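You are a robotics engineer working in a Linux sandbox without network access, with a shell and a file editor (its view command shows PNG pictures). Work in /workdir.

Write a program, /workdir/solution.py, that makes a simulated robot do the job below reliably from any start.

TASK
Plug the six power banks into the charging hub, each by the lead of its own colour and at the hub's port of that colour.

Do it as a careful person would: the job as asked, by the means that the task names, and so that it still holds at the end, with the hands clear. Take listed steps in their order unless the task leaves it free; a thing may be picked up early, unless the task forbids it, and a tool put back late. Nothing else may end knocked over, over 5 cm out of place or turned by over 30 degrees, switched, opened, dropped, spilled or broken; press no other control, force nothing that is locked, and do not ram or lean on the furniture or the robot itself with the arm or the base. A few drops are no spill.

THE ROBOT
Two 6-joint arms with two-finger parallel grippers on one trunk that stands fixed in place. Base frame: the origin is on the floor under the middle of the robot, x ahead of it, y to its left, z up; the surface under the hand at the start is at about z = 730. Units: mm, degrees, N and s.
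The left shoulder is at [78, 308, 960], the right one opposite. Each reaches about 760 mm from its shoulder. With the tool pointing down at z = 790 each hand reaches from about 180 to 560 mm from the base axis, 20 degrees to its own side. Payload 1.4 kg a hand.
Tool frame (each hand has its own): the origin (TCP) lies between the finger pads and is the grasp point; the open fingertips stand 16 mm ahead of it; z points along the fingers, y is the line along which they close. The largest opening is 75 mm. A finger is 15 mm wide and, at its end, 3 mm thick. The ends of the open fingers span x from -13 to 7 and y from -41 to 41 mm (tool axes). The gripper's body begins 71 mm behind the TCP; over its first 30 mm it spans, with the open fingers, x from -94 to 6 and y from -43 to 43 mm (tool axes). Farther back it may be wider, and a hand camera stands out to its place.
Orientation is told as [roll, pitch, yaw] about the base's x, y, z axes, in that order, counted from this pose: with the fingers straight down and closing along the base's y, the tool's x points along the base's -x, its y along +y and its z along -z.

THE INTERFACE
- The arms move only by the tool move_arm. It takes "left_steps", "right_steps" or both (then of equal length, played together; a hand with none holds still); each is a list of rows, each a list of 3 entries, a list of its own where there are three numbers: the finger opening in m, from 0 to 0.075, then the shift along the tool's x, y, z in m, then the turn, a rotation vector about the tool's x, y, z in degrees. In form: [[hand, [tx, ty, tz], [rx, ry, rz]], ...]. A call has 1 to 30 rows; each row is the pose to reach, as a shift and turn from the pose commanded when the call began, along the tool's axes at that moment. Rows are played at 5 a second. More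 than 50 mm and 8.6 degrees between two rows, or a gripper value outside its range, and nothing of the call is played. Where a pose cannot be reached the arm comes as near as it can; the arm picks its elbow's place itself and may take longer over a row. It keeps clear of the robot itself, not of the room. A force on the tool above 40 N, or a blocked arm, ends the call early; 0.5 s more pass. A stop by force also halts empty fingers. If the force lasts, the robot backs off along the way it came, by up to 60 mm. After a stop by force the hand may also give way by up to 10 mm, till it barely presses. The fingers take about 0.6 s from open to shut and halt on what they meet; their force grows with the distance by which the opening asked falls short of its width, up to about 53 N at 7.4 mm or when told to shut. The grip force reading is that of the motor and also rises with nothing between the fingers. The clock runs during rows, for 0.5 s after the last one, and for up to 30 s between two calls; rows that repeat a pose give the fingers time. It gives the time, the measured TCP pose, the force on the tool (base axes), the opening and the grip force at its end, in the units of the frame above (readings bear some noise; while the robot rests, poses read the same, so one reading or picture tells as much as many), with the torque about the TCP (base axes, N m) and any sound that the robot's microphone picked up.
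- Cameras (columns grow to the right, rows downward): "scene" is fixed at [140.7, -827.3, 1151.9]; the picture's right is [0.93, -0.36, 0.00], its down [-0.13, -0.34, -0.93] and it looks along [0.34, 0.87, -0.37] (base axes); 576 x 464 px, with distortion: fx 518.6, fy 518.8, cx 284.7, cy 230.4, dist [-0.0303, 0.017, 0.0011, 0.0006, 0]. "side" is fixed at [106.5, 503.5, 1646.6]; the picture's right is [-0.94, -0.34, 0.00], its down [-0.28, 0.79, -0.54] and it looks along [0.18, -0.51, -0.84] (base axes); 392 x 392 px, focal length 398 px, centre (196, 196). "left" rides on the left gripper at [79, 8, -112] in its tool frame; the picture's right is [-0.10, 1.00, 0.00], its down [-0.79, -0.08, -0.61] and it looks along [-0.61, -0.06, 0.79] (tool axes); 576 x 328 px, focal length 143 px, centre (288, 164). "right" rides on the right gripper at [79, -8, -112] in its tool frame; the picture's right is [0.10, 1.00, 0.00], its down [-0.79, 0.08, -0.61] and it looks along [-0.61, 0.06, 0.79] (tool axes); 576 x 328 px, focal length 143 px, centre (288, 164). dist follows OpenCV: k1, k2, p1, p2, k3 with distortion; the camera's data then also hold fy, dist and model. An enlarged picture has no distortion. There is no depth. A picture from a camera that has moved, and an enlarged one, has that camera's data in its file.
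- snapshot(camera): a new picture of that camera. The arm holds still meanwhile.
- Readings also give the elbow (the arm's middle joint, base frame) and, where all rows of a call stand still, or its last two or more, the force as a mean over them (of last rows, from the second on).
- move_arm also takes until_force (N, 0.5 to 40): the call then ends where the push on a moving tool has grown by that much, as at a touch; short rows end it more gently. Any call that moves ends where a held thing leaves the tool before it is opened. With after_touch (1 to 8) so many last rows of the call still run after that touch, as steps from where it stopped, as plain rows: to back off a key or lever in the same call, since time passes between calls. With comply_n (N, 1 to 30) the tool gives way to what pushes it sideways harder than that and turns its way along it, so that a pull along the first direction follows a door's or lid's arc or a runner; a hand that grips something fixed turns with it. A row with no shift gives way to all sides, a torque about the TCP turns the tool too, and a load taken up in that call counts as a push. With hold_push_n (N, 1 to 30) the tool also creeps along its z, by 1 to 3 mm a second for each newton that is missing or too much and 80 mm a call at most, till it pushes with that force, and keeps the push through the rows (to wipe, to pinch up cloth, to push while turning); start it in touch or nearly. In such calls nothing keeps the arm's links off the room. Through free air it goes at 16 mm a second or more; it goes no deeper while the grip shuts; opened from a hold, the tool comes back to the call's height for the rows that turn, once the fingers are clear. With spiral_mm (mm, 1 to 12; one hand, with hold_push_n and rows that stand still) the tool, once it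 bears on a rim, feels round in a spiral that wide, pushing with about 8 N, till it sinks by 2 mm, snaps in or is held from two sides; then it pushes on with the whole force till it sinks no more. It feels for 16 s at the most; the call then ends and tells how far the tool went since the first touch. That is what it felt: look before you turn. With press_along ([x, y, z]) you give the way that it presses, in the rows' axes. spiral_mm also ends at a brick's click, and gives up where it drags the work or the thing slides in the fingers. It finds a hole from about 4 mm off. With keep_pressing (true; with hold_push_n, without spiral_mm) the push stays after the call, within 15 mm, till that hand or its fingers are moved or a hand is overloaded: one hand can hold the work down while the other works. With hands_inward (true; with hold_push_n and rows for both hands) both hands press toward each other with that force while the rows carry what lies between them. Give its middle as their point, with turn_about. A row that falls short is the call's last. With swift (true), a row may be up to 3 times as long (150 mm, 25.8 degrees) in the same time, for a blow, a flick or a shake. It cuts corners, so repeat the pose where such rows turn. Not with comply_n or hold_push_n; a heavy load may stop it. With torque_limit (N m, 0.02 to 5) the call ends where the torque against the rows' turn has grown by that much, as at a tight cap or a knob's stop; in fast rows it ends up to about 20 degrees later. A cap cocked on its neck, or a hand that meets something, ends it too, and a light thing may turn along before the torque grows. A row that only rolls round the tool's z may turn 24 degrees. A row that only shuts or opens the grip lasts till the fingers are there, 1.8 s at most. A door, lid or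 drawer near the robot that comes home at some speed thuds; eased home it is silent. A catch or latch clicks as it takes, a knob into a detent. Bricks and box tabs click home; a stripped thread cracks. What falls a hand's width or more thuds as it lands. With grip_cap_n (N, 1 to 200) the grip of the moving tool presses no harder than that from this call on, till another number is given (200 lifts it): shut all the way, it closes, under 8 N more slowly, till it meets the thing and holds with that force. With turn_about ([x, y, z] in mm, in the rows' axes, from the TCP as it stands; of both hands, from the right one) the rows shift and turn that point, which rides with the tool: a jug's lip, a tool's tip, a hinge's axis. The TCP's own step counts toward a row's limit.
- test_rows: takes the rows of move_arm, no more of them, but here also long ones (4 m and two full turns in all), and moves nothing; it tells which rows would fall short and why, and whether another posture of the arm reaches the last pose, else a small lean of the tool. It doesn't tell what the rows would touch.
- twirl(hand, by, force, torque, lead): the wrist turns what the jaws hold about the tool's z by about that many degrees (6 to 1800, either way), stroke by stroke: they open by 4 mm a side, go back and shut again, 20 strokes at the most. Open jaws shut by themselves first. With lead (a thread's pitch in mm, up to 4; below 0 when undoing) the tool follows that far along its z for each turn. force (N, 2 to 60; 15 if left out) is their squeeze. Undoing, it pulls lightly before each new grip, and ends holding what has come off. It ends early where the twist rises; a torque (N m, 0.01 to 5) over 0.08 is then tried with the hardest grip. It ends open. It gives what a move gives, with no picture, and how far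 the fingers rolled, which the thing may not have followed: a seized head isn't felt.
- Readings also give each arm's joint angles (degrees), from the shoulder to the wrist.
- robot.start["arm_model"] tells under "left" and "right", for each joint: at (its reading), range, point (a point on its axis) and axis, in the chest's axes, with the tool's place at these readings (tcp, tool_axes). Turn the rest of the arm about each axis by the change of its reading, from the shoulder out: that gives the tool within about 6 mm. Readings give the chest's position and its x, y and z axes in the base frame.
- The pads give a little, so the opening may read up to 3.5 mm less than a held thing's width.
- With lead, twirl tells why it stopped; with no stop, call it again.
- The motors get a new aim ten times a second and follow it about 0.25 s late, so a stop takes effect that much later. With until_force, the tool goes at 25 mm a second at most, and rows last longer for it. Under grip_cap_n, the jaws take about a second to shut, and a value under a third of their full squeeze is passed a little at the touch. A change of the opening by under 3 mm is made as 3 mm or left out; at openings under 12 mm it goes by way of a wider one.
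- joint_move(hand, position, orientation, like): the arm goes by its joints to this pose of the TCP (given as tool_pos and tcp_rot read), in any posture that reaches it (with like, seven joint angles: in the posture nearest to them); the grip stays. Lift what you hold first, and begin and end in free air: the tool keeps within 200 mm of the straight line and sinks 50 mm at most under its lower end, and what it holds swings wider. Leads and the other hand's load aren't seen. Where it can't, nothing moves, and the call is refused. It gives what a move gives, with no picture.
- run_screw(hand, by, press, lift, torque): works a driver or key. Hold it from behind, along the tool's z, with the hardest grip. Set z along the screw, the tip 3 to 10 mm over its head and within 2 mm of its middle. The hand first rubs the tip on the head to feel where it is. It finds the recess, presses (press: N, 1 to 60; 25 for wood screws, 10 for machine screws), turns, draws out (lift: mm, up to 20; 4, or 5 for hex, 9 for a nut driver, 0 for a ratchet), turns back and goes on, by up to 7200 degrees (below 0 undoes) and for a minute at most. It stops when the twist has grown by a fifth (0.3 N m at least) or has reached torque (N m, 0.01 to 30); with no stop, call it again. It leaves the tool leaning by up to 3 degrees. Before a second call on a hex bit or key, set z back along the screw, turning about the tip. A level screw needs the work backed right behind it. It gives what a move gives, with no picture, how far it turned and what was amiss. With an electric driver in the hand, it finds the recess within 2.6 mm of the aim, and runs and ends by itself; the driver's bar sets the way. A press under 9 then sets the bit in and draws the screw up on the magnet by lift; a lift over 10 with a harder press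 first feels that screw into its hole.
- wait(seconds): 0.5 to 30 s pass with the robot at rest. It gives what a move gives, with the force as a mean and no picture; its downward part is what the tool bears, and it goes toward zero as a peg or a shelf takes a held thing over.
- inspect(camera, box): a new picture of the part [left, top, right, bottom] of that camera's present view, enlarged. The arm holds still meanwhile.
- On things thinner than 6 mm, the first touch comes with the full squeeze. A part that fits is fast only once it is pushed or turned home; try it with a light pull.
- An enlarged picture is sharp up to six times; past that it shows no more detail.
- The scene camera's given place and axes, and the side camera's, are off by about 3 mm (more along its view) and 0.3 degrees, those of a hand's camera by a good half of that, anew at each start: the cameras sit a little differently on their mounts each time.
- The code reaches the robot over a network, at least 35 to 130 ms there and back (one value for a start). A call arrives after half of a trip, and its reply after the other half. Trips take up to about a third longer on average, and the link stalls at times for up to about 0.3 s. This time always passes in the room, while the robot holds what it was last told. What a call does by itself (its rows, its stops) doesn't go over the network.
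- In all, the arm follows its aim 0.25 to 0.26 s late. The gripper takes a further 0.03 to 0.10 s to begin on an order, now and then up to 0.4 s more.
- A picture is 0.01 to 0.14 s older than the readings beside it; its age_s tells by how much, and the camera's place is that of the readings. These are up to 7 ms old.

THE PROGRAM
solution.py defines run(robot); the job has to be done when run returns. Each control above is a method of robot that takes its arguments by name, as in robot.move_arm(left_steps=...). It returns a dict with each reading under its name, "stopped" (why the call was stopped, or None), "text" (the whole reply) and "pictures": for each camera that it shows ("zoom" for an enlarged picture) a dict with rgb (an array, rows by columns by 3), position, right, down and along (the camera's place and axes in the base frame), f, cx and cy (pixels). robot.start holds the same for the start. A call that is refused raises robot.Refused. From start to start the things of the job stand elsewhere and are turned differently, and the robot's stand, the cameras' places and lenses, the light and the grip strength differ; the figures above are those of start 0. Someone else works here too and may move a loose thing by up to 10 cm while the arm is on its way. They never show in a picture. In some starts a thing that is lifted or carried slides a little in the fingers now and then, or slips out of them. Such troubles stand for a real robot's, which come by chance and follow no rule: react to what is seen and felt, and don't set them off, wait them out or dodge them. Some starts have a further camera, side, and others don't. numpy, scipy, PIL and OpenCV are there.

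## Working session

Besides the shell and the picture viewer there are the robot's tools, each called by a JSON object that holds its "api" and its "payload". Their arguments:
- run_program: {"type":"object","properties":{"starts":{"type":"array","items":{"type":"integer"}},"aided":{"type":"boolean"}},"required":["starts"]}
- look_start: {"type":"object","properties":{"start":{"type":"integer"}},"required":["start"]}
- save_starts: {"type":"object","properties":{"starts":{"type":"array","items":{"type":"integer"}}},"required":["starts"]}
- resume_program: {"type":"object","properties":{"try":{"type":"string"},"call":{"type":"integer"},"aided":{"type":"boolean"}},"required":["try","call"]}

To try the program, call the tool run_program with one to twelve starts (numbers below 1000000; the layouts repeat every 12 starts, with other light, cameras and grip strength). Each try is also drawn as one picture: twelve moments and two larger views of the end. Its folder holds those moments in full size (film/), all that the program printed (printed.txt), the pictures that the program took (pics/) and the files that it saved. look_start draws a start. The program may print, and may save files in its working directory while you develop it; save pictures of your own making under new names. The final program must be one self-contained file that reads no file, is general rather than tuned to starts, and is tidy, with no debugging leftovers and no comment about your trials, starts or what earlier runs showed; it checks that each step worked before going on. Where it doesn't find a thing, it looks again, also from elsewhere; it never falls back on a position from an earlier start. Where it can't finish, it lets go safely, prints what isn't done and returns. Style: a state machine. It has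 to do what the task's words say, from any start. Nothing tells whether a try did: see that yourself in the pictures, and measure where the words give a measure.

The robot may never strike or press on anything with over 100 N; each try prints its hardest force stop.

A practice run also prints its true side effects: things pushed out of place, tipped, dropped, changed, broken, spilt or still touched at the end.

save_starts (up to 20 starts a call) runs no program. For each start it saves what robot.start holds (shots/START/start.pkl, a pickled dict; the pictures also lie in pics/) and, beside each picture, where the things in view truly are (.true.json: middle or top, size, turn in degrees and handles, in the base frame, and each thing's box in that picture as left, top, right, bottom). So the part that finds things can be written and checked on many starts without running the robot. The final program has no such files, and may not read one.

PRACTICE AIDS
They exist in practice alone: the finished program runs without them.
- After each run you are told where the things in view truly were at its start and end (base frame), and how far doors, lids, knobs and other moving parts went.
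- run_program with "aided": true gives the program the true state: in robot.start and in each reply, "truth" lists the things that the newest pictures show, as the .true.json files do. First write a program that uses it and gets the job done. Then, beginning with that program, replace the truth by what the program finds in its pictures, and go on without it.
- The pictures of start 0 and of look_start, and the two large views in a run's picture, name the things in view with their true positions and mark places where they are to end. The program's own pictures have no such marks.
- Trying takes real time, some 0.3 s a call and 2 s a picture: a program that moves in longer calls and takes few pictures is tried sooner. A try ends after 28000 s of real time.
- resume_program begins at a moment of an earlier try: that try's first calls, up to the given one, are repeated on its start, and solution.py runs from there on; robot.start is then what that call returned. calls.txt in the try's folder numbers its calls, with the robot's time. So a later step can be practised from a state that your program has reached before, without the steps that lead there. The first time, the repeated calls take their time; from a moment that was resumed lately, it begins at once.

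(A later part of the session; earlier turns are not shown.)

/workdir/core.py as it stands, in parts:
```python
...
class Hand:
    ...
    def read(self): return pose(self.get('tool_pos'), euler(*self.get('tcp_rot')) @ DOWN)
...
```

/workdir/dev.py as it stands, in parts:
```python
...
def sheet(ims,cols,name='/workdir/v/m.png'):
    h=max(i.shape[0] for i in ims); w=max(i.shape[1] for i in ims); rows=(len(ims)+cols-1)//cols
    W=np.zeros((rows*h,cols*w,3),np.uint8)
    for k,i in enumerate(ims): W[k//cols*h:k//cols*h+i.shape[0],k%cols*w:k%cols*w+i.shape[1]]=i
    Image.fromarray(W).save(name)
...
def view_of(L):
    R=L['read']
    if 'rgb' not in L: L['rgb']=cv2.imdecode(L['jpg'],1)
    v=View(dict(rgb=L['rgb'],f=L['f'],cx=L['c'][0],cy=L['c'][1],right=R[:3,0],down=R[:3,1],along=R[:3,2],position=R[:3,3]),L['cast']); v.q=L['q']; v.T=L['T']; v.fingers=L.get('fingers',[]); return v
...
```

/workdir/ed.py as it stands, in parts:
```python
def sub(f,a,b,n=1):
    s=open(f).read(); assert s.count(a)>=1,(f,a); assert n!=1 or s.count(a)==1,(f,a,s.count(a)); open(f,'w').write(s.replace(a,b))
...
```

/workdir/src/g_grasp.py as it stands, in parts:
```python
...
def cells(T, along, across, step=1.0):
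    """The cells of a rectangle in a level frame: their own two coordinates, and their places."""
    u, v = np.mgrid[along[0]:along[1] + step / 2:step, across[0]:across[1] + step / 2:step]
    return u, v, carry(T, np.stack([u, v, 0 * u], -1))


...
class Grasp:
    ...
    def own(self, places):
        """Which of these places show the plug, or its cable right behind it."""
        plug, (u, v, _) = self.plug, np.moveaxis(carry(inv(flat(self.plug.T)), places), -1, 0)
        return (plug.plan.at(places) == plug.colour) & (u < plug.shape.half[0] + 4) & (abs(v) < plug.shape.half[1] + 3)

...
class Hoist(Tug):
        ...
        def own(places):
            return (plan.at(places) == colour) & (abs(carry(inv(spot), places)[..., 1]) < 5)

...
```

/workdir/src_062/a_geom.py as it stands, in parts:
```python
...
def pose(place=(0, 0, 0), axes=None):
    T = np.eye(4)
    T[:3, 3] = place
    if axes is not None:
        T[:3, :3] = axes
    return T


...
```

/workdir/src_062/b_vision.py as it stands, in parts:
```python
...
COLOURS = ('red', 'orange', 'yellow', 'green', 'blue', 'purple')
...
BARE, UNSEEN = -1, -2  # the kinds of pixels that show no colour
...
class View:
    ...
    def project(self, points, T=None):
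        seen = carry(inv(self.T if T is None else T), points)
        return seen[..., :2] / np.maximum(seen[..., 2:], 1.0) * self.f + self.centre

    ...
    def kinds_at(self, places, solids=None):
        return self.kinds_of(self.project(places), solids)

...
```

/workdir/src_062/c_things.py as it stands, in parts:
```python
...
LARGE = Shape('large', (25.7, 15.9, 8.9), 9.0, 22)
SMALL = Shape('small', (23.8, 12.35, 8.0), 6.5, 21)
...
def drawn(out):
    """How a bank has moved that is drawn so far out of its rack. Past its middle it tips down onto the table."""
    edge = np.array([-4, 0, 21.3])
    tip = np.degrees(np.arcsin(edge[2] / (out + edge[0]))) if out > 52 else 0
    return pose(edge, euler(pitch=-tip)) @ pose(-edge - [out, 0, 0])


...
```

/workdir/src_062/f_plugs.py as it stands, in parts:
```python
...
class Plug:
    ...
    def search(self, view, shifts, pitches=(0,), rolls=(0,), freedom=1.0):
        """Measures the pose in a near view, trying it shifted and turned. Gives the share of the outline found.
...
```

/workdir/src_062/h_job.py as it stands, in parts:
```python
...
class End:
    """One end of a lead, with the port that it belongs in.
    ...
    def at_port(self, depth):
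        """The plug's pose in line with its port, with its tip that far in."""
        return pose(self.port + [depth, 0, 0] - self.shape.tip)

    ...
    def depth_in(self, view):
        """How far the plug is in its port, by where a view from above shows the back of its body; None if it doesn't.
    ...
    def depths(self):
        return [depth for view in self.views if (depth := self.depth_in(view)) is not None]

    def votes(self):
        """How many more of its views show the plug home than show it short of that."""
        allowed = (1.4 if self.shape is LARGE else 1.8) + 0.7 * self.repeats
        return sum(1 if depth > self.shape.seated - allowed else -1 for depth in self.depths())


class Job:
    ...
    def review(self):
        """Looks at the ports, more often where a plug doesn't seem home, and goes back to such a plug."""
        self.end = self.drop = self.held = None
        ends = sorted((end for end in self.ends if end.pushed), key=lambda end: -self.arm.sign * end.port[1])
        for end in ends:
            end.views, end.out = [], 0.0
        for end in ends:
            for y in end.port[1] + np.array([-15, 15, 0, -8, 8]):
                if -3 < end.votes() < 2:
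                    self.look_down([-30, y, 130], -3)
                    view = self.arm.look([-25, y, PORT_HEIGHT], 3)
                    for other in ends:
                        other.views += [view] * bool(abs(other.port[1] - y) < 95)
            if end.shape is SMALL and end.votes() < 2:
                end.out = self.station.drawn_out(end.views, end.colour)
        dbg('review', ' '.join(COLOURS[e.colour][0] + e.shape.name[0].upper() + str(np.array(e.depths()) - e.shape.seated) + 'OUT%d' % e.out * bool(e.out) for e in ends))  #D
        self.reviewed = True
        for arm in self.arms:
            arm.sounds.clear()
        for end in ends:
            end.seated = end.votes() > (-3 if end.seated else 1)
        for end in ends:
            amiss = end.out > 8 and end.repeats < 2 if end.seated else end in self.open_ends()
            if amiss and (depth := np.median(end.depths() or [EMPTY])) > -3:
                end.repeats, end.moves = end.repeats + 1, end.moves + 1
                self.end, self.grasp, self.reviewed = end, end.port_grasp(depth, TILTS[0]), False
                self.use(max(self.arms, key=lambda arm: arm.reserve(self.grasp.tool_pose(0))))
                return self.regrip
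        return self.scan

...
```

```bash
cd /workdir && grep -n "green small" runs/047_start44/out.txt; awk 'NR>=105 && NR<=148' runs/047_start44/out.txt | cut -c1-180; grep -n "def align" -A48 src/h_job.py | grep -v "#D"; sed -n '/    def offer/,/    def push/p' src/h_job.py | grep -v "#D"; sed -n '/^class Grasp/,/def clutter/p' src/g_grasp.py | grep -v "#D"
```

```text
113:> study green small plug @274 372s
122:> study green small plug @298 402s
  tip [0.1 1.1 0.2] #105 
  tip [0.7 -0.0 0.3] #106 
  go [0.6 -0.0 0.4]
   ! 365.4 None snap
  tip [9.2 0.6 0.5] #107 
  F 22
> scan  @272 370s
choose g gS(-143,-244,-82):-0.0y45
> study green small plug @274 372s
  study [-144.0 -244.2 4.1] [-3.3 0.3 -82.6] 1.39 #110
  grasp right firm tilt 30 play 14 sweep 0 cost -0.0 snag 0 shove 0 drop [-152.0 -182.0] -72
  lying 0.67 [-2.4 0.9 2.6] 6.7 [-2.4 -0.8 -82.5] corner [-4.6 4.2 49.7] #114
  err [-0.9 -0.3 0.8]
  lying 0.76 [0.2 0.2 -1.2] 5.5 [-2.4 -0.5 -82.1] corner [0.9 0.4 1.2] #115
  gap 11.2 [1.3 -3.2 1.2]
> scan  @296 399s
choose g gS(-149,-178,-71):-0.0y29
> study green small plug @298 402s
  study [-148.8 -177.8 4.1] [-3.0 0.3 -74.5] 1.39 #118
  grasp left firm tilt 30 play 14 sweep 0 cost -0.0 snag 0 shove 0 
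  lying 0.67 [0.9 -8.2 -2.9] 1.2 [-3.4 0.7 -72.6] corner [-5.9 7.1 56.3] #120
  err [-3.3 -2.3 0.0]
  err [2.0 0.5 2.0]
  lying 0.78 [0.6 -0.8 1.3] 2.5 [-3.3 0.5 -72.0] corner [1.0 -0.3 4.6] #121
  lying 0.78 [0.7 0.3 -0.1] 2.4 [-3.3 0.9 -71.9] corner [2.1 -0.4 4.6] #122
  lying 0.81 [0.1 -0.4 -0.3] 2.1 [-3.2 1.1 -72.1] corner [1.3 -0.3 4.9] #123
  lying 0.78 [-0.1 0.5 0.0] 2.1 [-3.1 1.3 -71.6] corner [1.0 -0.1 4.4] #124
  lying 0.81 [-0.2 0.8 0.3] 2.4 [-3.0 0.9 -71.8] corner [1.4 -0.3 4.0] #125
  gap 11.2 [4.4 -1.7 4.1]
> offer  @321 434s
  held 0.65 [-1.2 -1.4 1.0] [0.6 -0.3 0.8] gap 11.2 seat [-2.6 -1.4 -2.7 0.6 0.0 0.8] #127
  bank red [28.0 -0.4]
  sighted True #128
  tip [5.1 -1.3 2.4] #130 
  held 0.78 [0.0 0.2 0.2] [0.1 2.0 -0.6] gap 11.2 seat [-6.7 -0.9 -0.4 0.7 2.1 0.3] #127
  tip [1.0 -0.6 -1.7] #131 
  tip [0.3 -0.6 -0.3] #132 
  go [0.4 -0.6 -0.3]
  tip [5.4 0.5 1.8] #133 
  F 21
  tip [5.4 0.6 1.8] #134 
  F 21
> review  @342 466s
review rS[0.5 -0.2] gS[-1.0 -1.0] gL[] bL[0.1 0.3 0.3 0.1 0.3] rL[0.6 0.3 0.3 0.3 0.3] bS[0.0 0.8]
807:    def align(self):
808-        """Touches the port with the tip again and again, each time aiming off by the last error.
809-
810-        The touches also tell how far the plug is from the camera. A tip that stays put in spite of a new aim is
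811-        already held by the port's mouth.
812-        """
813-        arm, end = self.arm, self.end
814-        aside = np.array([(0, 0, 0), (0, 0, 0), (0, 0, 0.9), (0, 0, -0.9)][self.tries])
815-        last = last_lead = None
816-        for touch in range(10):
817-            self.touch((-12, -12, -10, -8, -6, -4, -2, 0, 2), (1, 1) if touch else (3, 3, 1, 1))
818-            error = self.tip_offset() - aside
819-            if error[0] < -8:
820-                raise Trouble('something is in the way of its port')
821-            if abs(error[1:]).max() > 8:
822-                break
823-            if last is not None and norm(error - last) < 0.35 and abs(error[1:]).max() < 3.5:
824-                self.lead = last_lead
826-                return self.push
827-            ray = end.port - (arm.where() @ arm.mount)[:3, 3]
828-            nearer = -ray / ray[0] * (error[0] - 0.5) * (0.4 if touch and abs(error[0]) < 1.5 else 0.9)
829-            self.held = inv(arm.where()) @ pose(nearer) @ arm.where() @ self.held
830-            if norm(nearer) > 1.5:
831-                self.measure_held([(0, 0, 0)], [0])
832-            last, last_lead = carry(arm.where() @ self.held, end.shape.tip) - end.port - aside, self.lead
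833-            if abs(last[1:]).max() < 0.9 + 0.07 * touch and (touch == 0 or error[0] < 1.8):
835-                return self.push
836-            self.lead = self.lead + 0.6 * (arm.joints(pose(-last * [0, 1, 1]) @ arm.where()) - arm.q)
837-        return self.withdraw
838-
839-    def push(self):
840-        """Pushes the plug till it snaps home, and once more if it stays short of the stop.
841-
842-        One that is far in without a snap is let go of and looked at. Any other is drawn out.
843-        """
844-        arm, end = self.arm, self.end
845-        end.pushed, self.reviewed = True, False
846-        arm.sounds.discard('snap')
847-        for _ in range(2):
848-            self.press(2, end.shape.force)
849-            end.seated = 'snap' in arm.sounds
850-            depth = self.tip_offset()[0]
852-            if not 2 < depth < end.shape.seated - 0.3:
853-                break
854-        if end.seated or self.regripped or depth > end.shape.seated - 2.5:
855-            return self.release
    def offer(self):
        """Measures the held plug before a port of another colour, and brings it in front of its own.

        An earlier push may have drawn its bank out of the rack. So it then comes in level, which slides that back.
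        """
        arm, end = self.arm, self.end
        ports = np.array([other.port[1] - end.port[1] for other in self.ends if other is not end])
        aside = ports[(abs(ports) - 0.35 * arm.sign * ports).argmin()]
        self.travel(pose([0, aside, 0]) @ end.staged @ inv(self.held))
        registered = arm.register(arm.look(end.port + [0, aside / 2, 0], 2.2), self.station.parts())
        self.seat_view = arm.look((arm.where() @ self.held)[:3, 3], 6), arm.where()
        if not (self.measure_held([(0, 0, rise) for rise in (-3, 0, 3)], (-16, -8, 0, 8, 16)) and self.sits_well()):
            self.drop = self.any_place()
            return self.shift
        arm.move(end.staged @ inv(self.held), pace=15, rest=0)
        depths = (-58, 0, 0, -22) if end.pushed and end.shape is SMALL else (-22,)
        arm.move(*[pose(3 * UP) @ end.at_port(depth) @ inv(self.held) for depth in depths], pace=10)
        if not (self.sight_port() or registered):
            return self.withdraw
        self.lead = np.zeros(6)
        self.touch((-16, -12, -10, -8, -6, -6), ())
        self.lead = self.joints_at(-6) - arm.q
        arm.register(arm.look(end.port, 2.6), self.marks, (3, 1.5, 0.7), least=45)
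        return self.align

    def align(self):
        """Touches the port with the tip again and again, each time aiming off by the last error.

        The touches also tell how far the plug is from the camera. A tip that stays put in spite of a new aim is
        already held by the port's mouth.
        """
        arm, end = self.arm, self.end
        aside = np.array([(0, 0, 0), (0, 0, 0), (0, 0, 0.9), (0, 0, -0.9)][self.tries])
        last = last_lead = None
        for touch in range(10):
            self.touch((-12, -12, -10, -8, -6, -4, -2, 0, 2), (1, 1) if touch else (3, 3, 1, 1))
            error = self.tip_offset() - aside
            if error[0] < -8:
                raise Trouble('something is in the way of its port')
            if abs(error[1:]).max() > 8:
                break
            if last is not None and norm(error - last) < 0.35 and abs(error[1:]).max() < 3.5:
                self.lead = last_lead
                return self.push
            ray = end.port - (arm.where() @ arm.mount)[:3, 3]
            nearer = -ray / ray[0] * (error[0] - 0.5) * (0.4 if touch and abs(error[0]) < 1.5 else 0.9)
            self.held = inv(arm.where()) @ pose(nearer) @ arm.where() @ self.held
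            if norm(nearer) > 1.5:
                self.measure_held([(0, 0, 0)], [0])
            last, last_lead = carry(arm.where() @ self.held, end.shape.tip) - end.port - aside, self.lead
            if abs(last[1:]).max() < 0.9 + 0.07 * touch and (touch == 0 or error[0] < 1.8):
                return self.push
            self.lead = self.lead + 0.6 * (arm.joints(pose(-last * [0, 1, 1]) @ arm.where()) - arm.q)
        return self.withdraw

    def push(self):
class Grasp:
    """A way to take a plug. Its spot is where the fingertips shut, in the level frame of the plug.

    They come down sweep mm ahead of it and go back from there, which shoves other cables off the plug.
    Only a firm grasp, on the back of the body, is good for plugging in. The others serve to shift the plug.
    """

    def __init__(self, plug, spot=None, play=14.0, sweep=0.0, tilt=TILTS[0]):
        self.plug, self.sweep, self.tilt = plug, sweep, tilt
        self.firm = spot is None
        self.spot = pose([tilt / 4 - 2.5 - plug.shape.half[0], 0, 0]) if self.firm else spot
        self.width = 2 * plug.shape.half[1]
        self.opening = self.width + play

    def frame(self, T=None):
        """The spot, at the level of the plug's underside, for the plug as it lies or at the pose T."""
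        T = self.plug.T if T is None else T
        level = carry(T, self.spot[:3, 3] * [1, 1, 0])[2] - abs(T[2, 1:3]) @ self.plug.shape.half[1:]
        return pose(level * UP) @ flat(T) @ self.spot

    def tool_pose(self, height, ahead=0.0, T=None):
        pitch = np.clip(angles(self.plug.T if T is None else T)[1], -4, 16)
        return self.frame(T) @ tool([ahead, 0, height], self.tilt - self.firm * pitch) @ pose(-CORNER)

    def own(self, places):
        """Which of these places show the plug, or its cable right behind it."""
        plug, (u, v, _) = self.plug, np.moveaxis(carry(inv(flat(self.plug.T)), places), -1, 0)
        return (plug.plan.at(places) == plug.colour) & (u < plug.shape.half[0] + 4) & (abs(v) < plug.shape.half[1] + 3)

    def snag(self):
        """How far the plug must be drawn back to come out from under other cables."""
        tip, half = self.plug.shape.tip[0], self.plug.shape.half[1]
        start = min(self.spot[0, 3] + self.sweep + 4, tip + 12)
        u, _, places = cells(flat(self.plug.T), (start, tip + 12), (-half - 2, half + 2))
        crossing = u[(self.plug.plan.at(places) >= 0) & ~self.own(places)]
        return tip + 15 - crossing.min() if len(crossing) > 8 else 0.0

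    def shove(self):
        """How far the fingers would shove a lead that is plugged in."""
        plan, back = self.plug.plan, self.snag() + 5
        u, _, places = cells(self.frame(), (-back, self.sweep), (-self.opening / 2, self.opening / 2))
        met = u[plan.at(places, plan.plugged) & ~self.own(places)]
        return np.median(met) + back if len(met) > 20 else 0.0

    def clutter(self):
```

```bash
cd /workdir && cat > e66.py <<'E'
import glob,re,sys
tot=0
for d in sorted(glob.glob('runs/03[67]_*')+glob.glob('runs/04[17]_*')+glob.glob('runs/052_*')):
    try: L=open(d+'/out.txt').read().split('\n')
    except: continue
    name=None; snap=False; F=[]; seat=None; tips=[]
    for i,l in enumerate(L):
        if l.startswith('> ') :
            st=l.split()[1]
            if F and st in('scan','review','recover','withdraw','offer','study','release'):
                tot+=1
                small='small' in (name or '')
                seatx=seat
                if not snap or len(F)>1 or (small and seatx is not None and seatx<-4.5):
                    nxt=next((x for x in L[i:i+3] if x.startswith('review')),'')
                    key=name.split()[0][0]+name.split()[1][0].upper()
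                    m=re.search(key+r'\[[^\]]*\]',nxt)
                    print(d[5:],name,'snap' if snap else 'NOSNAP',F,'seat',seat,'->',l,m.group(0) if m else '')
                F=[]; snap=False
            if st=='study' or st=='regrip': name=' '.join(l.split()[2:4]) if st=='study' else name; snap=False
            if st=='regrip': print('     regrip',l)
        if 'snap' in l: snap=True
        m=re.match(r'  tip \[(\S+) ',l)
        if m: tip=float(m.group(1))
        m=re.search(r'seat \[(\S+) ',l)
        if m: seat=float(m.group(1))
        if l.startswith('  F '): F.append(tip)
print(tot)
E
python e66.py
```

```text
036_start12 purple small NOSNAP [1.0] seat -1.3 -> > offer  @499 678s 
036_start14 purple small NOSNAP [0.5] seat 0.3 -> > offer  @101 127s 
036_start14 orange small NOSNAP [0.7] seat -1.2 -> > offer  @524 716s 
036_start15 green large NOSNAP [0.9] seat 0.1 -> > offer  @574 712s 
036_start16 purple small NOSNAP [0.6] seat 2.3 -> > offer  @407 517s 
036_start18 red small NOSNAP [0.7] seat -2.4 -> > offer  @65 73s 
036_start23 purple small NOSNAP [0.8] seat -2.7 -> > offer  @146 186s 
036_start23 purple small NOSNAP [0.7] seat -1.5 -> > offer  @160 205s 
036_start23 orange small NOSNAP [2.9, -6.5] seat 0.0 -> > offer  @404 551s 
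036_start23 orange small NOSNAP [0.6] seat -6.5 -> > offer  @432 592s 
037_start13 red large NOSNAP [0.6] seat -3.1 -> > offer  @160 212s 
037_start13 orange small NOSNAP [7.7] seat 0.1 -> > review  @773 939s oS[0.5 0.8 0.8]
037_start17 purple small NOSNAP [0.5] seat -1.5 -> > offer  @179 227s 
037_start17 green small snap [7.9] seat -4.7 -> > scan  @482 636s 
037_start19 purple small NOSNAP [0.2] seat 1.6 -> > offer  @339 450s 
037_start19 green small NOSNAP [0.6] seat -2.6 -> > offer  @713 964s 
037_start19 green small NOSNAP [0.5] seat -2.4 -> > offer  @733 993s 
037_start20 orange large NOSNAP [0.2] seat 2.1 -> > offer  @657 850s 
037_start21 purple small NOSNAP [0.8] seat -0.7 -> > offer  @316 434s 
037_start22 green small NOSNAP [0.7] seat -0.5 -> > offer  @595 803s 
041_start26 purple large snap [7.8, 7.9] seat 2.5 -> > scan  @67 113s 
041_start26 yellow small NOSNAP [0.8] seat 2.6 -> > offer  @919 1361s 
041_start26 yellow small NOSNAP [0.3] seat 3.6 -> > offer  @945 1405s 
041_start26 yellow small NOSNAP [0.8] seat 3.7 -> > scan  @980 1464s 
041_start26 yellow small NOSNAP [1.1] seat 8.0 -> > offer  @1077 1605s 
041_start26 yellow small NOSNAP [0.3] seat 2.1 -> > offer  @1137 1698s 
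041_start26 yellow small NOSNAP [0.3] seat 3.0 -> > offer  @1151 1722s 
041_start26 yellow small NOSNAP [0.9] seat 4.9 -> > offer  @1169 1754s 
041_start26 yellow small NOSNAP [0.5] seat 0.9 -> > offer  @1218 1836s 
041_start26 green large NOSNAP [0.7] seat -0.4 -> > offer  @1487 2281s 
041_start26 green large NOSNAP [0.7] seat 0.4 -> > offer  @1501 2303s 
041_start28 blue large NOSNAP [0.1] seat -2.5 -> > offer  @120 221s 
041_start28 purple large snap [7.8, 7.7] seat 0.5 -> > scan  @425 695s 
041_start28 orange small NOSNAP [0.2] seat 1.2 -> > offer  @571 910s 
041_start28 green large NOSNAP [0.4] seat 3.0 -> > offer  @631 1006s 
041_start28 green large snap [8.1, 7.9] seat 0.8 -> > scan  @648 1032s 
041_start28 green small snap [6.1] seat -5.0 -> > scan  @704 1116s 
041_start28 green small NOSNAP [-2.6] seat -5.0 -> > review  @778 1186s 
041_start28 green small NOSNAP [-2.7] seat -5.0 -> > review  @846 1251s 
041_start28 green small NOSNAP [-4.5] seat -5.0 -> > review  @929 1327s 
041_start28 green small NOSNAP [-3.3] seat -5.0 -> > review  @997 1392s 
041_start28 green small NOSNAP [8.1] seat -5.0 -> > review  @1063 1453s 
041_start30 red small NOSNAP [1.0] seat 0.2 -> > offer  @73 133s 
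041_start30 red small NOSNAP [0.6] seat 0.2 -> > offer  @87 157s 
041_start30 red large snap [7.9, 7.8] seat -0.3 -> > scan  @136 229s 
041_start30 orange small snap [4.0, 7.0] seat -1.0 -> > scan  @587 934s 
041_start30 green small NOSNAP [6.4] seat -3.9 -> > review  @773 1234s gS[0.0 0.3 -0.2]
047_start41 green large NOSNAP [0.8] seat -0.6 -> > offer  @418 526s 
047_start41 green small NOSNAP [1.8] seat -10.6 -> > offer  @470 598s 
047_start41 green small snap [6.9] seat -5.4 -> > scan  @514 661s 
047_start42 purple small NOSNAP [0.2] seat -1.9 -> > offer  @582 741s 
047_start42 purple small NOSNAP [0.2] seat -0.7 -> > offer  @596 763s 
047_start44 blue small NOSNAP [0.4] seat -1.0 -> > offer  @65 88s 
047_start44 green small NOSNAP [5.4, 5.4] seat -6.7 -> > review  @342 466s gS[-1.0 -1.0]
047_start44 yellow small NOSNAP [-0.2] seat 1.9 -> > offer  @626 872s 
047_start44 yellow small NOSNAP [0.3] seat 0.6 -> > offer  @640 894s 
047_start45 purple large NOSNAP [0.5] seat -2.3 -> > offer  @163 267s 
047_start45 purple small NOSNAP [0.3] seat 2.6 -> > offer  @213 332s 
047_start45 purple small NOSNAP [0.4] seat 3.4 -> > offer  @229 358s 
047_start45 purple small NOSNAP [0.8] seat 3.4 -> > offer  @247 386s 
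047_start45 purple small NOSNAP [1.1] seat 2.6 -> > scan  @267 418s 
047_start45 purple small NOSNAP [0.3] seat -1.2 -> > offer  @302 467s 
047_start45 purple small NOSNAP [0.2] seat -0.6 -> > offer  @318 493s 
047_start45 yellow large snap [8.2, 8.2] seat -0.5 -> > scan  @433 646s 
047_start45 blue small NOSNAP [0.7] seat 1.2 -> > offer  @618 914s 
047_start45 blue small NOSNAP [0.3] seat 1.2 -> > offer  @632 936s 
047_start45 blue small NOSNAP [0.3] seat 2.2 -> > offer  @648 962s 
047_start45 blue small NOSNAP [0.2] seat 2.4 -> > scan  @668 997s 
047_start45 orange small NOSNAP [-0.1] seat 3.8 -> > offer  @885 1290s 
047_start45 orange small NOSNAP [0.5] seat 3.9 -> > offer  @899 1312s 
047_start45 green small NOSNAP [5.2, 5.3] seat 0.2 -> > review  @1055 1503s gS[0.0 0.0 0.0]
047_start46 purple small NOSNAP [0.4] seat -0.4 -> > offer  @115 164s 
047_start46 blue large snap [8.1, 8.1] seat -2.9 -> > scan  @223 306s 
047_start46 red small NOSNAP [0.5] seat -1.7 -> > offer  @302 403s 
047_start46 red small NOSNAP [0.4] seat -2.7 -> > offer  @316 425s 
047_start46 yellow small NOSNAP [5.3, 5.4] seat -5.4 -> > review  @443 615s yS[-2.0 -2.2 -2.2]
047_start46 yellow small snap [5.5, 5.3] seat -5.4 -> > scan  @488 657s 
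047_start46 orange large snap [7.9, 7.9] seat -3.8 -> > scan  @557 762s 
052_start47 purple small NOSNAP [1.3] seat -1.1 -> > offer  @213 302s 
052_start47 yellow large snap [7.6, 7.7] seat 0.6 -> > scan  @519 723s 
052_start48 green small NOSNAP [6.9] seat -1.0 -> > review  @1013 1154s gS[0.5 0.5 0.8]
052_start49 purple large snap [8.0, 7.8] seat -0.3 -> > scan  @382 519s 
052_start49 purple small snap [7.0] seat -4.9 -> > scan  @477 640s 
052_start50 yellow large snap [7.5, 7.6] seat -3.0 -> > scan  @180 243s 
052_start51 purple large snap [8.2, 8.3] seat -0.3 -> > scan  @220 286s 
052_start51 blue large snap [8.0, 8.0] seat -0.1 -> > scan  @323 436s 
052_start51 red large snap [7.7, 7.8] seat -2.0 -> > scan  @393 536s 
052_start51 green large snap [7.9, 8.0] seat 0.4 -> > scan  @495 678s 
052_start52 purple large snap [8.0, 8.1] seat 0.5 -> > scan  @372 538s 
388
```

```bash
cd /workdir && for a in "052_start48 1013" "047_start45 1055" "041_start30 773" "037_start13 773"; do set -- $a; n=$(grep -n "> review  @$2" runs/$1/out.txt | head -1 | cut -d: -f1); echo "== $1"; sed -n "$((n-12)),$((n+3))p" runs/$1/out.txt | cut -c1-150; done; sed -n 40,56p src/d_arm.py
```

```text
== 052_start48
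  held 0.83 [-0.0 -0.0 0.1] [0.0 0.6 -0.0] gap 11.2 seat [-1.0 0.6 -1.2 0.0 0.5 -0.1] #262
  go [0.7 -0.2 0.7]
   ! 1113.1 None snap
  tip [6.9 0.3 -0.0] #266 
  F 21
> scan  @968 1117s
> review  @968 1117s
  bank red [75.0 1.4 61.0 1.1 56.0 2.4]
review pS[2.6 1.8 1.5] oS[1.0 0.3 0.5] bS[0.8 0.5 0.8] oL[-0.2 -0.2 0.1] yL[-0.2 -0.4 -0.2 -0.4] pL[0.3 0.1 0.3 0.3] rL[-0.5 -0.4 -0.2] bL[-0.4 -0.4] 
  gap 11.2 [-1.7 3.0 -1.4]
  tip [6.9 0.4 -1.1] #290 
  F 21
> review  @1013 1154s
review rS[-1.2 -1.5] gS[0.5 0.5 0.8] yS[-0.2 0.0] gL[-0.2 -0.6 -0.1 0.3 0.1] bL[-2.1 -1.9 -1.4 -0.4 -0.4 -1.1 -0.2] rL[-2.1 -1.9 -1.1 -0.1 -0.4 -0.9 -
> scan  @1059 1181s
> finish  @1059 1181s
== 047_start45
   ! 1457.0 None snap
  tip [6.7 -0.2 -0.2] #392 
  F 21
> scan  @1011 1461s
> review  @1011 1461s
  bank orange [67.3 0.6 55.0 1.0 55.0 1.1]
review rS[-1.0 -1.0] gS[-0.2 -0.5 -0.5] yS[-0.5 -0.5] gL[-0.2 0.3 0.1] bL[-1.7 -1.7] rL[-0.2 0.1 -0.2] pL[0.1 0.3 0.3] yL[-0.4 -0.4] oL[-0.2 0.3] bS[-
  gap 11.2 [0.6 -2.3 0.9]
  tip [5.2 -0.7 1.1] #414 
  F 21
  tip [5.3 -0.9 1.2] #415 
  F 21
> review  @1055 1503s
review pS[-0.7 -0.5 0.3 0.3 0.3] oS[-0.2 -0.5 0.3 0.3 0.3 0.3] bS[-2.0 -1.5 -1.2 -1.5] oL[-1.0 -0.7 -0.7] yL[-1.2 -1.2 -0.2] pL[-0.4 -0.2 0.1 0.1] rL[
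> scan  @1095 1528s
> finish  @1095 1528s
== 041_start30
   ! 1180.7 None snap
  tip [7.2 -1.6 0.2] #273 
  F 21
> scan  @724 1186s
> review  @724 1186s
  bank yellow [-1.5 174.8 0.0] 0.0 26
  bank yellow [-14.9 175.0 0.5] 0.3 72
  bank yellow [-1.6 174.8 -0.0] 0.4 53
review rS[0.5 1.0 0.5] gS[-0.2 0.5 -0.2 -0.2] yS[-2.0 -2.2 -2.0] gL[0.1 0.1 0.1] bL[-0.2 0.1 0.1] rL[-0.2 0.1 0.1 0.6 -0.2] pL[0.1 0.1 0.3 0.3 -0.2] y
  gap 11.4 [2.3 -0.1 1.9]
  tip [6.4 1.1 0.2] #299 
  F 21
> review  @773 1234s
review rS[0.5 1.0] gS[0.0 0.3 -0.2] yS[0.0 0.0] gL[0.1 0.6 0.3] bL[-0.2 -0.2 0.6] rL[0.3 0.3 0.1 0.6 0.1 0.1 0.6] pL[0.3 0.3 0.1 0.3 -0.2 0.1 0.3] yL[
> scan  @813 1266s
> finish  @813 1266s
== 037_start13
  tip [-0.3 -0.3 1.8] #268 
  tip [-0.3 -0.1 0.2] #269 
  go [0.0 -0.1 0.1]
   ! 894.0 None snap
  tip [7.1 -0.0 -0.1] #270 
  F 21
> scan  @718 898s
> review  @718 898s
review gL[0.3 0.3 0.3 0.1 0.3 0.3] gS[-0.2 -0.5 -0.5 -0.2 -0.5] bL[-0.4 -0.2] bS[0.0 0.3 0.5 0.8 1.0] rL[-0.4 -0.4 -0.4] rS[0.3 0.3 0.3] pL[0.1 0.3 0.
  gap 14.7 [-0.0 -0.0 0.1]
  tip [7.7 0.8 0.1] #300 
  F 22
> review  @773 939s
review gL[0.1 0.3 0.6 0.3 0.1 0.3] gS[0.0 -0.2 -0.5 -0.5 -0.5] bL[-0.2 -0.2] bS[0.3 0.3 0.8] rL[-0.7 -0.4 -0.4] rS[0.3 0.5 0.3] pL[0.3 0.1 0.1 0.1] pS
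> scan  @810 958s
> finish  @810 958s
        self.lens = View(picture, self.cast)
        self.mount = inv(self.read) @ self.lens.read

    def take(self, reply):
        self.read = pose(reply[self.side + '_tool_pos'], euler(*reply[self.side + '_tcp_rot'])) @ tool((0, 0, 0), 0)
        self.q = self.chain.solve(self.read, np.array(reply[self.side + '_joint angles'])[Chain.JOINTS])[0]
        self.gap = reply[self.side + '_finger_gap']
        self.stopped = reply['stopped']
        self.listen(reply)

    def listen(self, reply):
        self.sounds |= {sound for sound in ('snap', 'pop') if sound in reply.get('heard', '')}

    def correction(self, q, offsets=None):
        """Turns a pose that is read at the joint angles q into the true one."""
        offsets = self.offsets if offsets is None else offsets
        return inv(self.station) @ self.chain.forward(q + offsets) @ inv(self.chain.forward(q))
```

```bash
cd /workdir && grep -n "def cells" -A8 src/*.py; grep -n "^class Shape" -A16 src/c_things.py; cat > e67.py <<'E'
# purity profile at the junction of seated small plugs in the logged review views
from dev import *
BY={0:265,3:220,2:175,4:-175,1:-220,5:-265}
def prof(e,view):
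    length, width, height = e.shape.half
    u, v, places = cells(e.at_port(e.shape.seated) @ pose([-length, 0, 0.8 - height]),(-11, 10), (-width - 6, width + 6), 0.25)
    kinds = view.kinds_at(places, []); own = kinds == e.colour
    wide = own.sum(1) * 0.25 > width + 3.3
    if wide.sum() < 10: return
    back = wide.argmax()
    aside = np.median(v[back:back + 16][own[back:back + 16]])
    if not back or abs(aside)>3: return
    u2,v2,pl=cells(e.at_port(e.shape.seated) @ pose([length,aside,height]),(-10,8),(-3,3),0.25)
    p=cv2.remap(view.purity,view.project(pl).astype(np.float32),None,cv2.INTER_LINEAR).mean(1)
    unseen=(view.kinds_at(pl,[])==UNSEEN).any()
    return u2[:,0],p/np.median(p[:20]),unseen,u[back,0]-1.2,pl
out=[]
for d in sorted(glob.glob('runs/03[67]_*')+glob.glob('runs/04[17]_*')+glob.glob('runs/052_*')):
    try: L=pickle.load(open(d+'/log.pkl','rb'))['log']
    except Exception as ex: continue
    for i,l in enumerate(L):
        if l['tag']=='review' and abs(l['f']-429)<10:
            view=None
            for c,y in BY.items():
                if abs(l['T'][1,3]-y)<100:
                    view=view or view_of(l); e=End(c,SMALL,y); r=prof(e,view)
                    if r:
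                        u,p,un,dep,pl=r
                        x,yy=np.mgrid[14:-20:-.25,17:-17:-.25]; P=np.stack([x,yy+y,0*x+36],-1)
                        im=cv2.remap((255*(view.rgb/255.)**.75).astype(np.uint8),view.project(P).astype(np.float32),None,cv2.INTER_LINEAR)
                        out.append(dict(run=d[5:],i=i,c=c,u=u,p=p,un=un,dep=dep,im=im,dy=l['T'][1,3]-y,cam=l['T'][:3,3]))
pickle.dump(out,open('v/prof.pkl','wb')); print(len(out))
E
time python e67.py
```

```text
src/g_grasp.py:13:def cells(T, along, across, step=1.0):
src/g_grasp.py-14-    """The cells of a rectangle in a level frame: their own two coordinates, and their places."""
src/g_grasp.py-15-    u, v = np.mgrid[along[0]:along[1] + step / 2:step, across[0]:across[1] + step / 2:step]
src/g_grasp.py-16-    return u, v, carry(T, np.stack([u, v, 0 * u], -1))
src/g_grasp.py-17-
src/g_grasp.py-18-
src/g_grasp.py-19-def clutter(plan, frame, opening, own):
src/g_grasp.py-20-    """How much fingers that come down at this frame would meet cables. own tells the places that are to be gripped."""
src/g_grasp.py-21-    half = opening / 2
16:class Shape:
17-    """A kind of plug. Its frame lies in the middle of its body, with x toward the metal tip."""
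18-
19-    def __init__(self, name, size, shell, force):
20-        self.name, self.half, self.seated, self.force = name, np.array(size) / 2, shell - 0.5, force
21-        self.tip = np.array([size[0] / 2 + shell, 0, 0])
22-        self.body = rounded_box(-self.half, self.half, 2.2)
23-        self.bounds = rounded_box(-self.half - [10, 0, 0], self.half + [shell, 0, 0], 0)
24-
25-
26-LARGE = Shape('large', (25.7, 15.9, 8.9), 9.0, 22)
27-SMALL = Shape('small', (23.8, 12.35, 8.0), 6.5, 21)
28-
29-
30-def hub_parts(colours):
31-    parts = []
32-    for y, colour in zip(HUB_PORTS, colours):
836
real	0m19.616s
user	0m18.525s
sys	0m1.237s
```

```bash
cd /workdir && cat > e68.py <<'E'
from dev import *
O=pickle.load(open('v/prof.pkl','rb'))
for o in O:
    w=(o['u']>-3)&(o['u']<3); o['m']=o['p'][w].min(); o['at']=o['u'][w][o['p'][w].argmin()]
G=[o for o in O if not o['un']]
print(len(G),np.percentile([o['m'] for o in G],[0,1,2,5,10,25,50,90]))
G.sort(key=lambda o:o['m'])
ims=[]
for o in G[:50]:
    im=o['im'].copy(); cv2.putText(im,'%s %d'%(o['run'][-2:],o['i']),(2,12),0,.4,(255,255,255)); cv2.putText(im,'%.2f @%.1f d%.1f'%(o['m'],o['at'],o['dep']),(2,130),0,.4,(255,255,255)); ims.append(im)
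sheet(ims,10)
for o in O:
    if o['run']=='047_start44' and o['c']==3: print(o['i'],o['m'],o['at'],o['un'],o['dep'],o['cam'])
E
python e68.py
```

```text
642 [0.49 0.72 0.74 0.79 0.9  0.97 0.98 0.99]
136 0.49718723 -0.25 False -0.95 [-138.55  266.3   249.1 ]
138 0.5132581 -0.75 True -0.95 [-138.25  289.13  247.77]
142 0.5402151 -0.5 False 1.05 [-154.66  177.88  246.63]
309 0.99088997 1.5 False 6.55 [-145.35  211.41  249.19]
311 0.5513729 -0.5 False -0.95 [-141.52  224.3   247.33]
313 0.48859802 -0.75 False -1.2 [-145.91  224.21  240.3 ]
```

View /workdir/v/m.png

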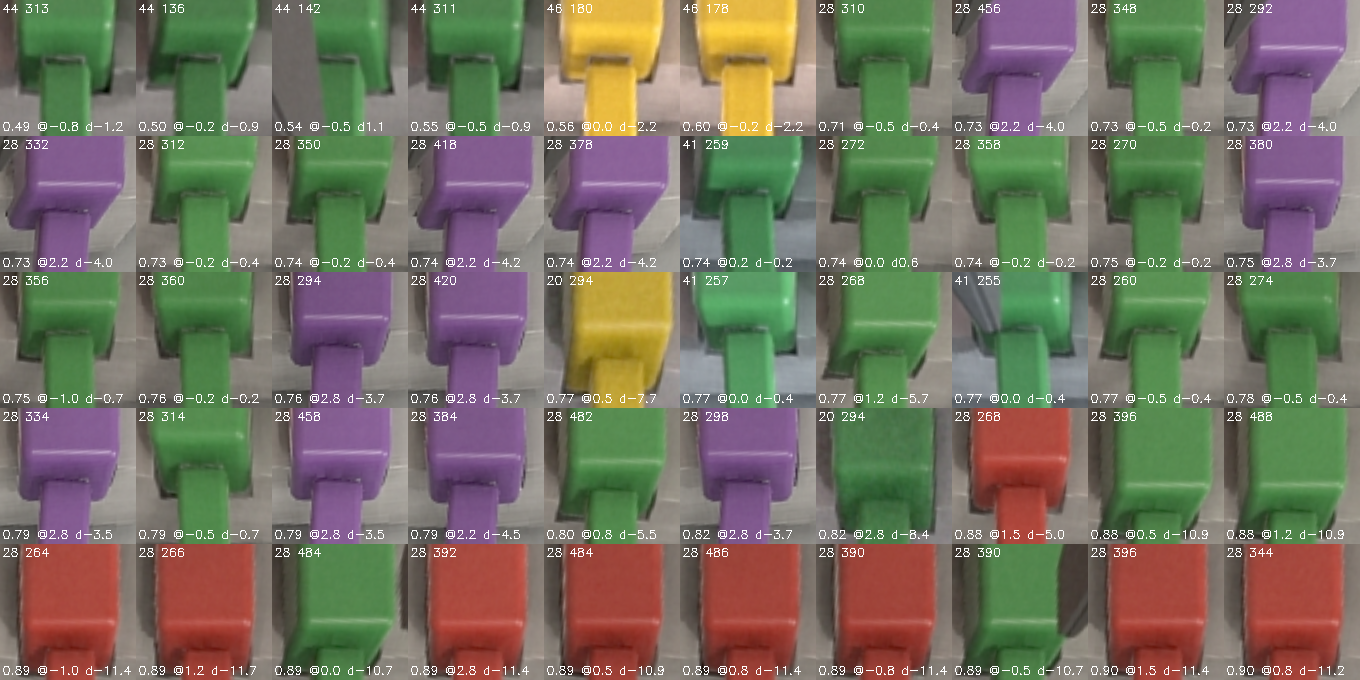

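```bash
cd /workdir && cat > ed62.py <<'E'
from ed import *
sub(H,'''    def votes(self):
        """How many more of its views show the plug home than show it short of that."""
        allowed = (1.4 if self.shape is LARGE else 1.8) + 0.7 * self.repeats
        return sum(1 if depth > self.shape.seated - allowed else -1 for depth in self.depths())
''','''    def vote_of(self, view):
        """1 if a view shows the plug home, -1 if it shows it short of that, and 0 if it can't tell.

        A bank is loose in its rack. So a small plug also counts as short while metal shows between the two.
        """
        depth, (length, _, height) = self.depth_in(view), self.shape.half
        if depth is None:
            return 0
        if depth <= self.shape.seated - (1.4 if self.shape is LARGE else 1.8) - 0.7 * self.repeats:
            return -1
        if self.shape is LARGE or self.repeats:
            return 1
        seam = cells(drawn(self.out) @ self.at_port(depth) @ pose([length, 0, height]), (-3, 3), (-3, 3), 0.25)[2]
        if not np.isin(view.kinds_at(seam, []), (self.colour, BARE)).all():
            return 0
        purity = cv2.remap(view.purity, view.project(seam).astype(np.float32), None, cv2.INTER_LINEAR).mean(1)
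        return 1 if purity.min() > 0.7 * purity.max() else -1

    def votes(self):
        return sum(self.vote_of(view) for view in self.views)
''')
sub(H,'''        """Looks at the ports, more often where a plug doesn't seem home, and goes back to such a plug."""
''','''        """Looks at the ports, more often where a plug doesn't seem home, and goes back to such a plug.

        It also goes back once to a plug that seems home but has not snapped.
        """
''')
sub(H,'''            end.seated = end.votes() > (-3 if end.seated else 1)
''','''            end.seated = end.votes() > -3 if end.seated else end.votes() > 1 and end.repeats > 0
''')
E
python ed62.py && cat > e69.py <<'E'
from dev import *
from collections import Counter
BY={0:265,3:220,2:175,4:-175,1:-220,5:-265}
tot=Counter()
for d in sorted(glob.glob('runs/03[67]_*')+glob.glob('runs/04[17]_*')+glob.glob('runs/052_*')):
    try: L=pickle.load(open(d+'/log.pkl','rb'))['log']
    except Exception as ex: continue
    got={c:[] for c in BY}
    for i,l in enumerate(L):
        if l['tag']=='review' and abs(l['f']-429)<10:
            view=None
            for c,y in BY.items():
                if abs(l['T'][1,3]-y)<100:
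                    view=view or view_of(l); e=End(c,SMALL,y); dep=e.depth_in(view)
                    if dep is not None and dep>SMALL.seated-1.8:
                        v=e.vote_of(view); got[c].append(v); tot[v]+=1
    print(d[5:],' '.join(COLOURS[c][0]+':'+''.join('0+-'[v] for v in g) for c,g in got.items()))
print(tot)
E
python e69.py; grep -n "def open_ends" -A5 src/h_job.py; grep -n "def next_ends" -A10 src/h_job.py
```

```text
036_start12 r:++ g:00 y: b:0+0+ o:0++ p:++0
036_start14 r:++0 g:+0++++++ y:+++++++ b:++++ o:+00 p:+++
036_start15 r:+++ g:+0+0 y:+++ b:++0 o:+++ p:++
036_start16 r:+0+ g:+++ y:++0 b:++++ o:+++00 p:+++
036_start18 r:+++ g:++0 y:0++ b:00 o:++ p:++
036_start23 r:+++ g:+++0+ y:+++00 b:+++ o:0++ p:++
037_start13 r:++++++++++ g:++++++++++ y: b:++++++++++ o:+++00+++0 p:++0++0
037_start17 r:+0+ g:0++ y:+++ b:+++++++ o:0+++++++ p:+++
037_start19 r:+++ g:+++ y:0+00 b:+0+ o:++0+ p:+++
037_start20 r:++ g:++++ y:+++0 b:+++++ o:++++00 p:++0
037_start21 r:+++ g:0++ y:0++0 b:+++++++ o:0+++++++ p:+++0
037_start22 r:+++ g:++0 y:-+000 b:+0 o:++ p:++
041_start26 r: g: y: b: o: p:
041_start28 r:+++0++0+++00+00+00000 g:---+000--+00----+000++++00++++00++ y:0+0++++++++0++++++++0+++++++++0++++++++0++++++++++ b:++0+++0++0-++0++0+++ o:+++0++++0+++0++++0+++0+++++ p:+++
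041_start30 r:+++++++ g:++++++0 y:+++ b:0 o:0+ p:++
047_start41 r:+++ g:-+- y:++0 b:0++++++ o:++++++++ p:+++
047_start42 r:+++ g:++0 y:+++ b: o:+ p:+
047_start43 r:+++ g:+++ y:0+00 b:+0 o:++ p:0+
047_start44 r:++0++ g:-0---- y:++ b:+++++0 o:0++++ p:+++
047_start45 r:++++++ g:++00++ y:0+0++0++0 b:+00+++++ o:0++++++ p:+++++++++
047_start46 r:+++++++ g:++0 y:0+00 b:+++0 o:++ p:++++
052_start47 r:+++ g:+0+0+ y:+++00 b:++0 o:0++ p:0+
052_start48 r:+++ g:00+0+++++ y:+++++++ b:0++++++ o:++++0+ p:++0+++
052_start49 r:+++ g:0++ y:++0 b:++++ o:+++0 p:++0
052_start50 r:++ g:+0+++ y:0+++ b:++++ o:+00 p:+++
052_start51 r:+0+ g:+++ y:++0 b:0++++++ o:+++ p:+++0
052_start52 r:++0 g:+++000 y:0+++++++ b:+++ o:0++ p:++
Counter({1: 585, 0: 151, -1: 18})
198:    def open_ends(self):
199-        return [end for end in self.ends if not end.seated and end.setbacks + end.moves / 2 < MOST_SETBACKS]
200-
201-    def next_ends(self):
202-        """The open ends of the lead that has been begun, or else all of them."""
203-        ends = self.open_ends()
201:    def next_ends(self):
202-        """The open ends of the lead that has been begun, or else all of them."""
203-        ends = self.open_ends()
204-        return ([end for end in ends if self.end in (end, end.partner)]
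205-                or [end for end in ends if end.partner.seated and end.setbacks < 4] or ends)
206-
207-    def solids(self):
208-        return FURNITURE + [carry(end.at_port(end.shape.seated), end.shape.bounds) for end in self.ends if end.seated]
209-
210-    def chart(self, view):
211-        self.plan = Plan(view, self.solids(), [end.colour for end in self.ends if end.seated], self.plan)
```

```bash
cd /workdir && cat mk.py; cat xr.py; ls runs/047_start44 | head -40; grep -n "stuck" dev_log.py z_log.py 2>/dev/null | head
```

```text
# python mk.py [final] [max=N] [res=rundir:call] [X.py]
import sys,glob,pickle,base64
s=''.join(open(f).read() for f in sorted(glob.glob('/workdir/src/[a-y]_*.py')))
if 'final' in sys.argv:
    s=''.join(l for l in s.splitlines(True) if not l.rstrip().endswith('#D'))
else:
    s+=open('/workdir/z_log.py').read()
    for a in sys.argv[1:]:
        if a.startswith('max='): s+='MAXCALLS=%s\n'%a[4:]
        elif a.startswith('res='):
            d,c=a[4:].split(':'); C=pickle.load(open(glob.glob('/workdir/runs/%s*/check.pkl'%d)[0],'rb'))
            t=float(open(glob.glob('/workdir/runs/%s*/calls.txt'%d)[0]).read().split('\n')[int(c)-1].split()[1])
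            s+='RESUMES[%s]=(%s,"%s")\n'%(t,c,base64.b64encode(C[int(c)]).decode())
        else: s+=open(a).read()
compile(s,'solution.py','exec'); open('/workdir/solution.py','w').write(s)
MORE=150
def EXPERIMENT(job,state):
    for a in job.arms:
        a.take(job.robot.start); a.settle()
    job.end=job.ends[4]; job.end.place=job.end.partner.place=None
    job.run()
calls.txt
check.pkl
film
film.png
log.pkl
out.txt
pics
printed.txt
solution.py
z_log.py:55:            for e in job.ends: e.views,e.out,e.shifted,e.stuck=[],0.0,getattr(e,'shifted',[]),getattr(e,'stuck',0)
```

```bash
cd /workdir && sed -n 35,80p z_log.py; python - <<'E'
import pickle
for r in ('047_start44','047_start41'):
    print(r,sorted(pickle.load(open(f'runs/{r}/check.pkl','rb'))))
E
grep -n "^> review" runs/047_start41/out.txt
```

```text
        if isinstance(o,type) and o.__name__ in('Job','Arm','Chain','View','Station','End','Plug','Plan','Grasp','Tug','Hoist'): return 'c'+o.__name__
        if isinstance(o,View) and getattr(o,'n',None) is not None: return 'view'
        if isinstance(o,Plan) and o is not s.keep[0] and o is not s.keep[1]: return 'view'
def checkpoint(job,state):
    import io
    NOW[1]=state.__name__
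    if state.__name__ in('scan','study','trace','offer','review','finish'): dbg('>',state.__name__,job.end.name if job.end and state.__name__ in('study','trace') else '','@%d %.0fs'%(CALLS[0],NOW[0]))
    if state.__name__ in('scan','study','trace','offer','review'):
        b=io.BytesIO(); lens=[(a.lens.hue,a.lens.purity,a.lens.light,a.lens.tinted,a.lens.rgb) for a in job.arms]
        for a in job.arms: a.lens.hue=a.lens.purity=a.lens.light=a.lens.tinted=a.lens.rgb=None
        P=_P(b); P.keep=(job.plan,job.end and job.end.plug and job.end.plug.plan); P.dump((job,state.__name__)); CHECK[CALLS[0]]=zlib.compress(b.getvalue(),1)
def run(robot):
    import io,base64
    t0=time.time(); spy=Spy(robot); state=None
    try:
        if RESUMES:
            RESUME=RESUMES[min(RESUMES,key=lambda t:abs(t-robot.start['t']))]
            class U(pickle.Unpickler):
                def persistent_load(s,i): return spy if i=='robot' else LARGE if i=='L' else SMALL if i=='S' else globals()[i[1:]] if i[0]=='c' else None
            job,name=U(io.BytesIO(zlib.decompress(base64.b64decode(RESUME[1])))).load(); state=getattr(job,name); CALLS[0]=RESUME[0]
            for e in job.ends: e.views,e.out,e.shifted,e.stuck=[],0.0,getattr(e,'shifted',[]),getattr(e,'stuck',0)
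            if MORE: globals()['MAXCALLS']=CALLS[0]+MORE
        else: job=Job(spy)
        if state: job.resumed=state
        EXPERIMENT(job,state) if EXPERIMENT else job.run()
    except SystemExit: dbg('MAXCALLS')
    except Exception: dbg(traceback.format_exc()); print('CRASH',traceback.format_exc()[-400:])
    finally:
        dbg('real %.0fs cpu %.0fs calls %d sim %.0f'%(time.time()-t0,time.process_time(),CALLS[0],NOW[0]))
        pickle.dump(dict(log=LOG),open('log.pkl','wb')); pickle.dump(CHECK,open('check.pkl','wb'))
RESUMES={}; MAXCALLS=4000; EXPERIMENT=None
MORE=0
047_start44 [20, 36, 51, 65, 80, 82, 95, 110, 126, 146, 165, 167, 182, 199, 215, 234, 240, 253, 272, 274, 296, 298, 321, 342, 370, 386, 403, 405, 418, 435, 437, 450, 465, 481, 507, 523, 541, 543, 556, 571, 573, 595, 597, 612, 626, 640, 657, 659, 672, 680, 682, 695, 712, 714, 736, 738, 752, 767, 798]
047_start41 [20, 36, 50, 67, 69, 83, 98, 114, 128, 143, 145, 158, 175, 191, 213, 215, 229, 244, 246, 259, 274, 290, 304, 319, 321, 334, 349, 365, 388, 390, 404, 418, 433, 436, 452, 470, 478, 481, 495, 514, 516, 529, 552, 554, 576, 578, 592, 607, 647]
283:> review  @607 777s
```

```bash
cd /workdir && echo "MORE=75" > xm3.py && python mk.py res=047_start44:342 res=047_start41:607 xm3.py
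```

```text
(no output)
```

{"api": "resume_program", "payload": {"try": "047_start44", "call": 342}}

```text
start 44: the program ran to its end; ended at 564 s after 76 calls; force stops 0; side effects: loan purple lead is still touched; picture: runs/063_start44/film.png
truly, at the start (base frame, mm): orange lead middle [267.0, 190.0, 732.0]; orange large plug middle [383.0, 232.0, 734.0], turned -60.0 degrees; orange small plug middle [361.0, 270.0, 734.0], turned -60.0 degrees; red lead middle [359.0, 219.0, 734.0]; red large plug middle [481.0, 232.0, 734.0], turned -95.0 degrees; red small plug middle [477.0, 189.0, 734.0], turned -95.0 degrees; blue lead middle [324.0, 7.0, 732.0]; blue large plug middle [441.0, 48.0, 734.0], turned -61.0 degrees; blue small plug middle [419.0, 86.0, 734.0], turned -61.0 degrees; yellow lead middle [303.0, -101.0, 732.0]; yellow large plug middle [416.0, -48.0, 734.0], turned -75.0 degrees; yellow small plug middle [427.0, -91.0, 734.0], turned -75.0 degrees; purple lead middle [378.0, -66.0, 733.0]; purple large plug middle [498.0, -87.0, 734.0], turned -88.0 degrees; purple small plug middle [496.0, -44.0, 734.0], turned -88.0 degrees; green lead middle [351.0, -176.0, 732.0]
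truly, at the end (base frame, mm): orange lead middle [267.0, 190.0, 732.0]; orange large plug middle [383.0, 232.0, 734.0], turned -60.0 degrees; orange small plug middle [361.0, 270.0, 734.0], turned -60.0 degrees; red lead middle [437.0, 141.0, 748.0]; red large plug middle [517.0, 19.0, 764.0], turned -91.0 degrees; red small plug middle [517.0, 264.0, 764.0], turned -87.0 degrees; blue lead middle [428.0, -61.0, 749.0]; blue large plug middle [517.0, 54.0, 764.0], turned -90.0 degrees; blue small plug middle [518.0, -174.0, 764.0], turned -91.0 degrees; yellow lead middle [305.0, -102.0, 732.0]; yellow large plug middle [416.0, -48.0, 734.0], turned -75.0 degrees; yellow small plug middle [429.0, -90.0, 734.0], turned -75.0 degrees; purple lead middle [308.0, -8.0, 769.0]; purple large plug middle [423.0, 8.0, 734.0], turned -68.0 degrees; purple small plug middle [391.0, 61.0, 734.0], turned -65.0 degrees; green lead middle [409.0, 152.0, 746.0]
```

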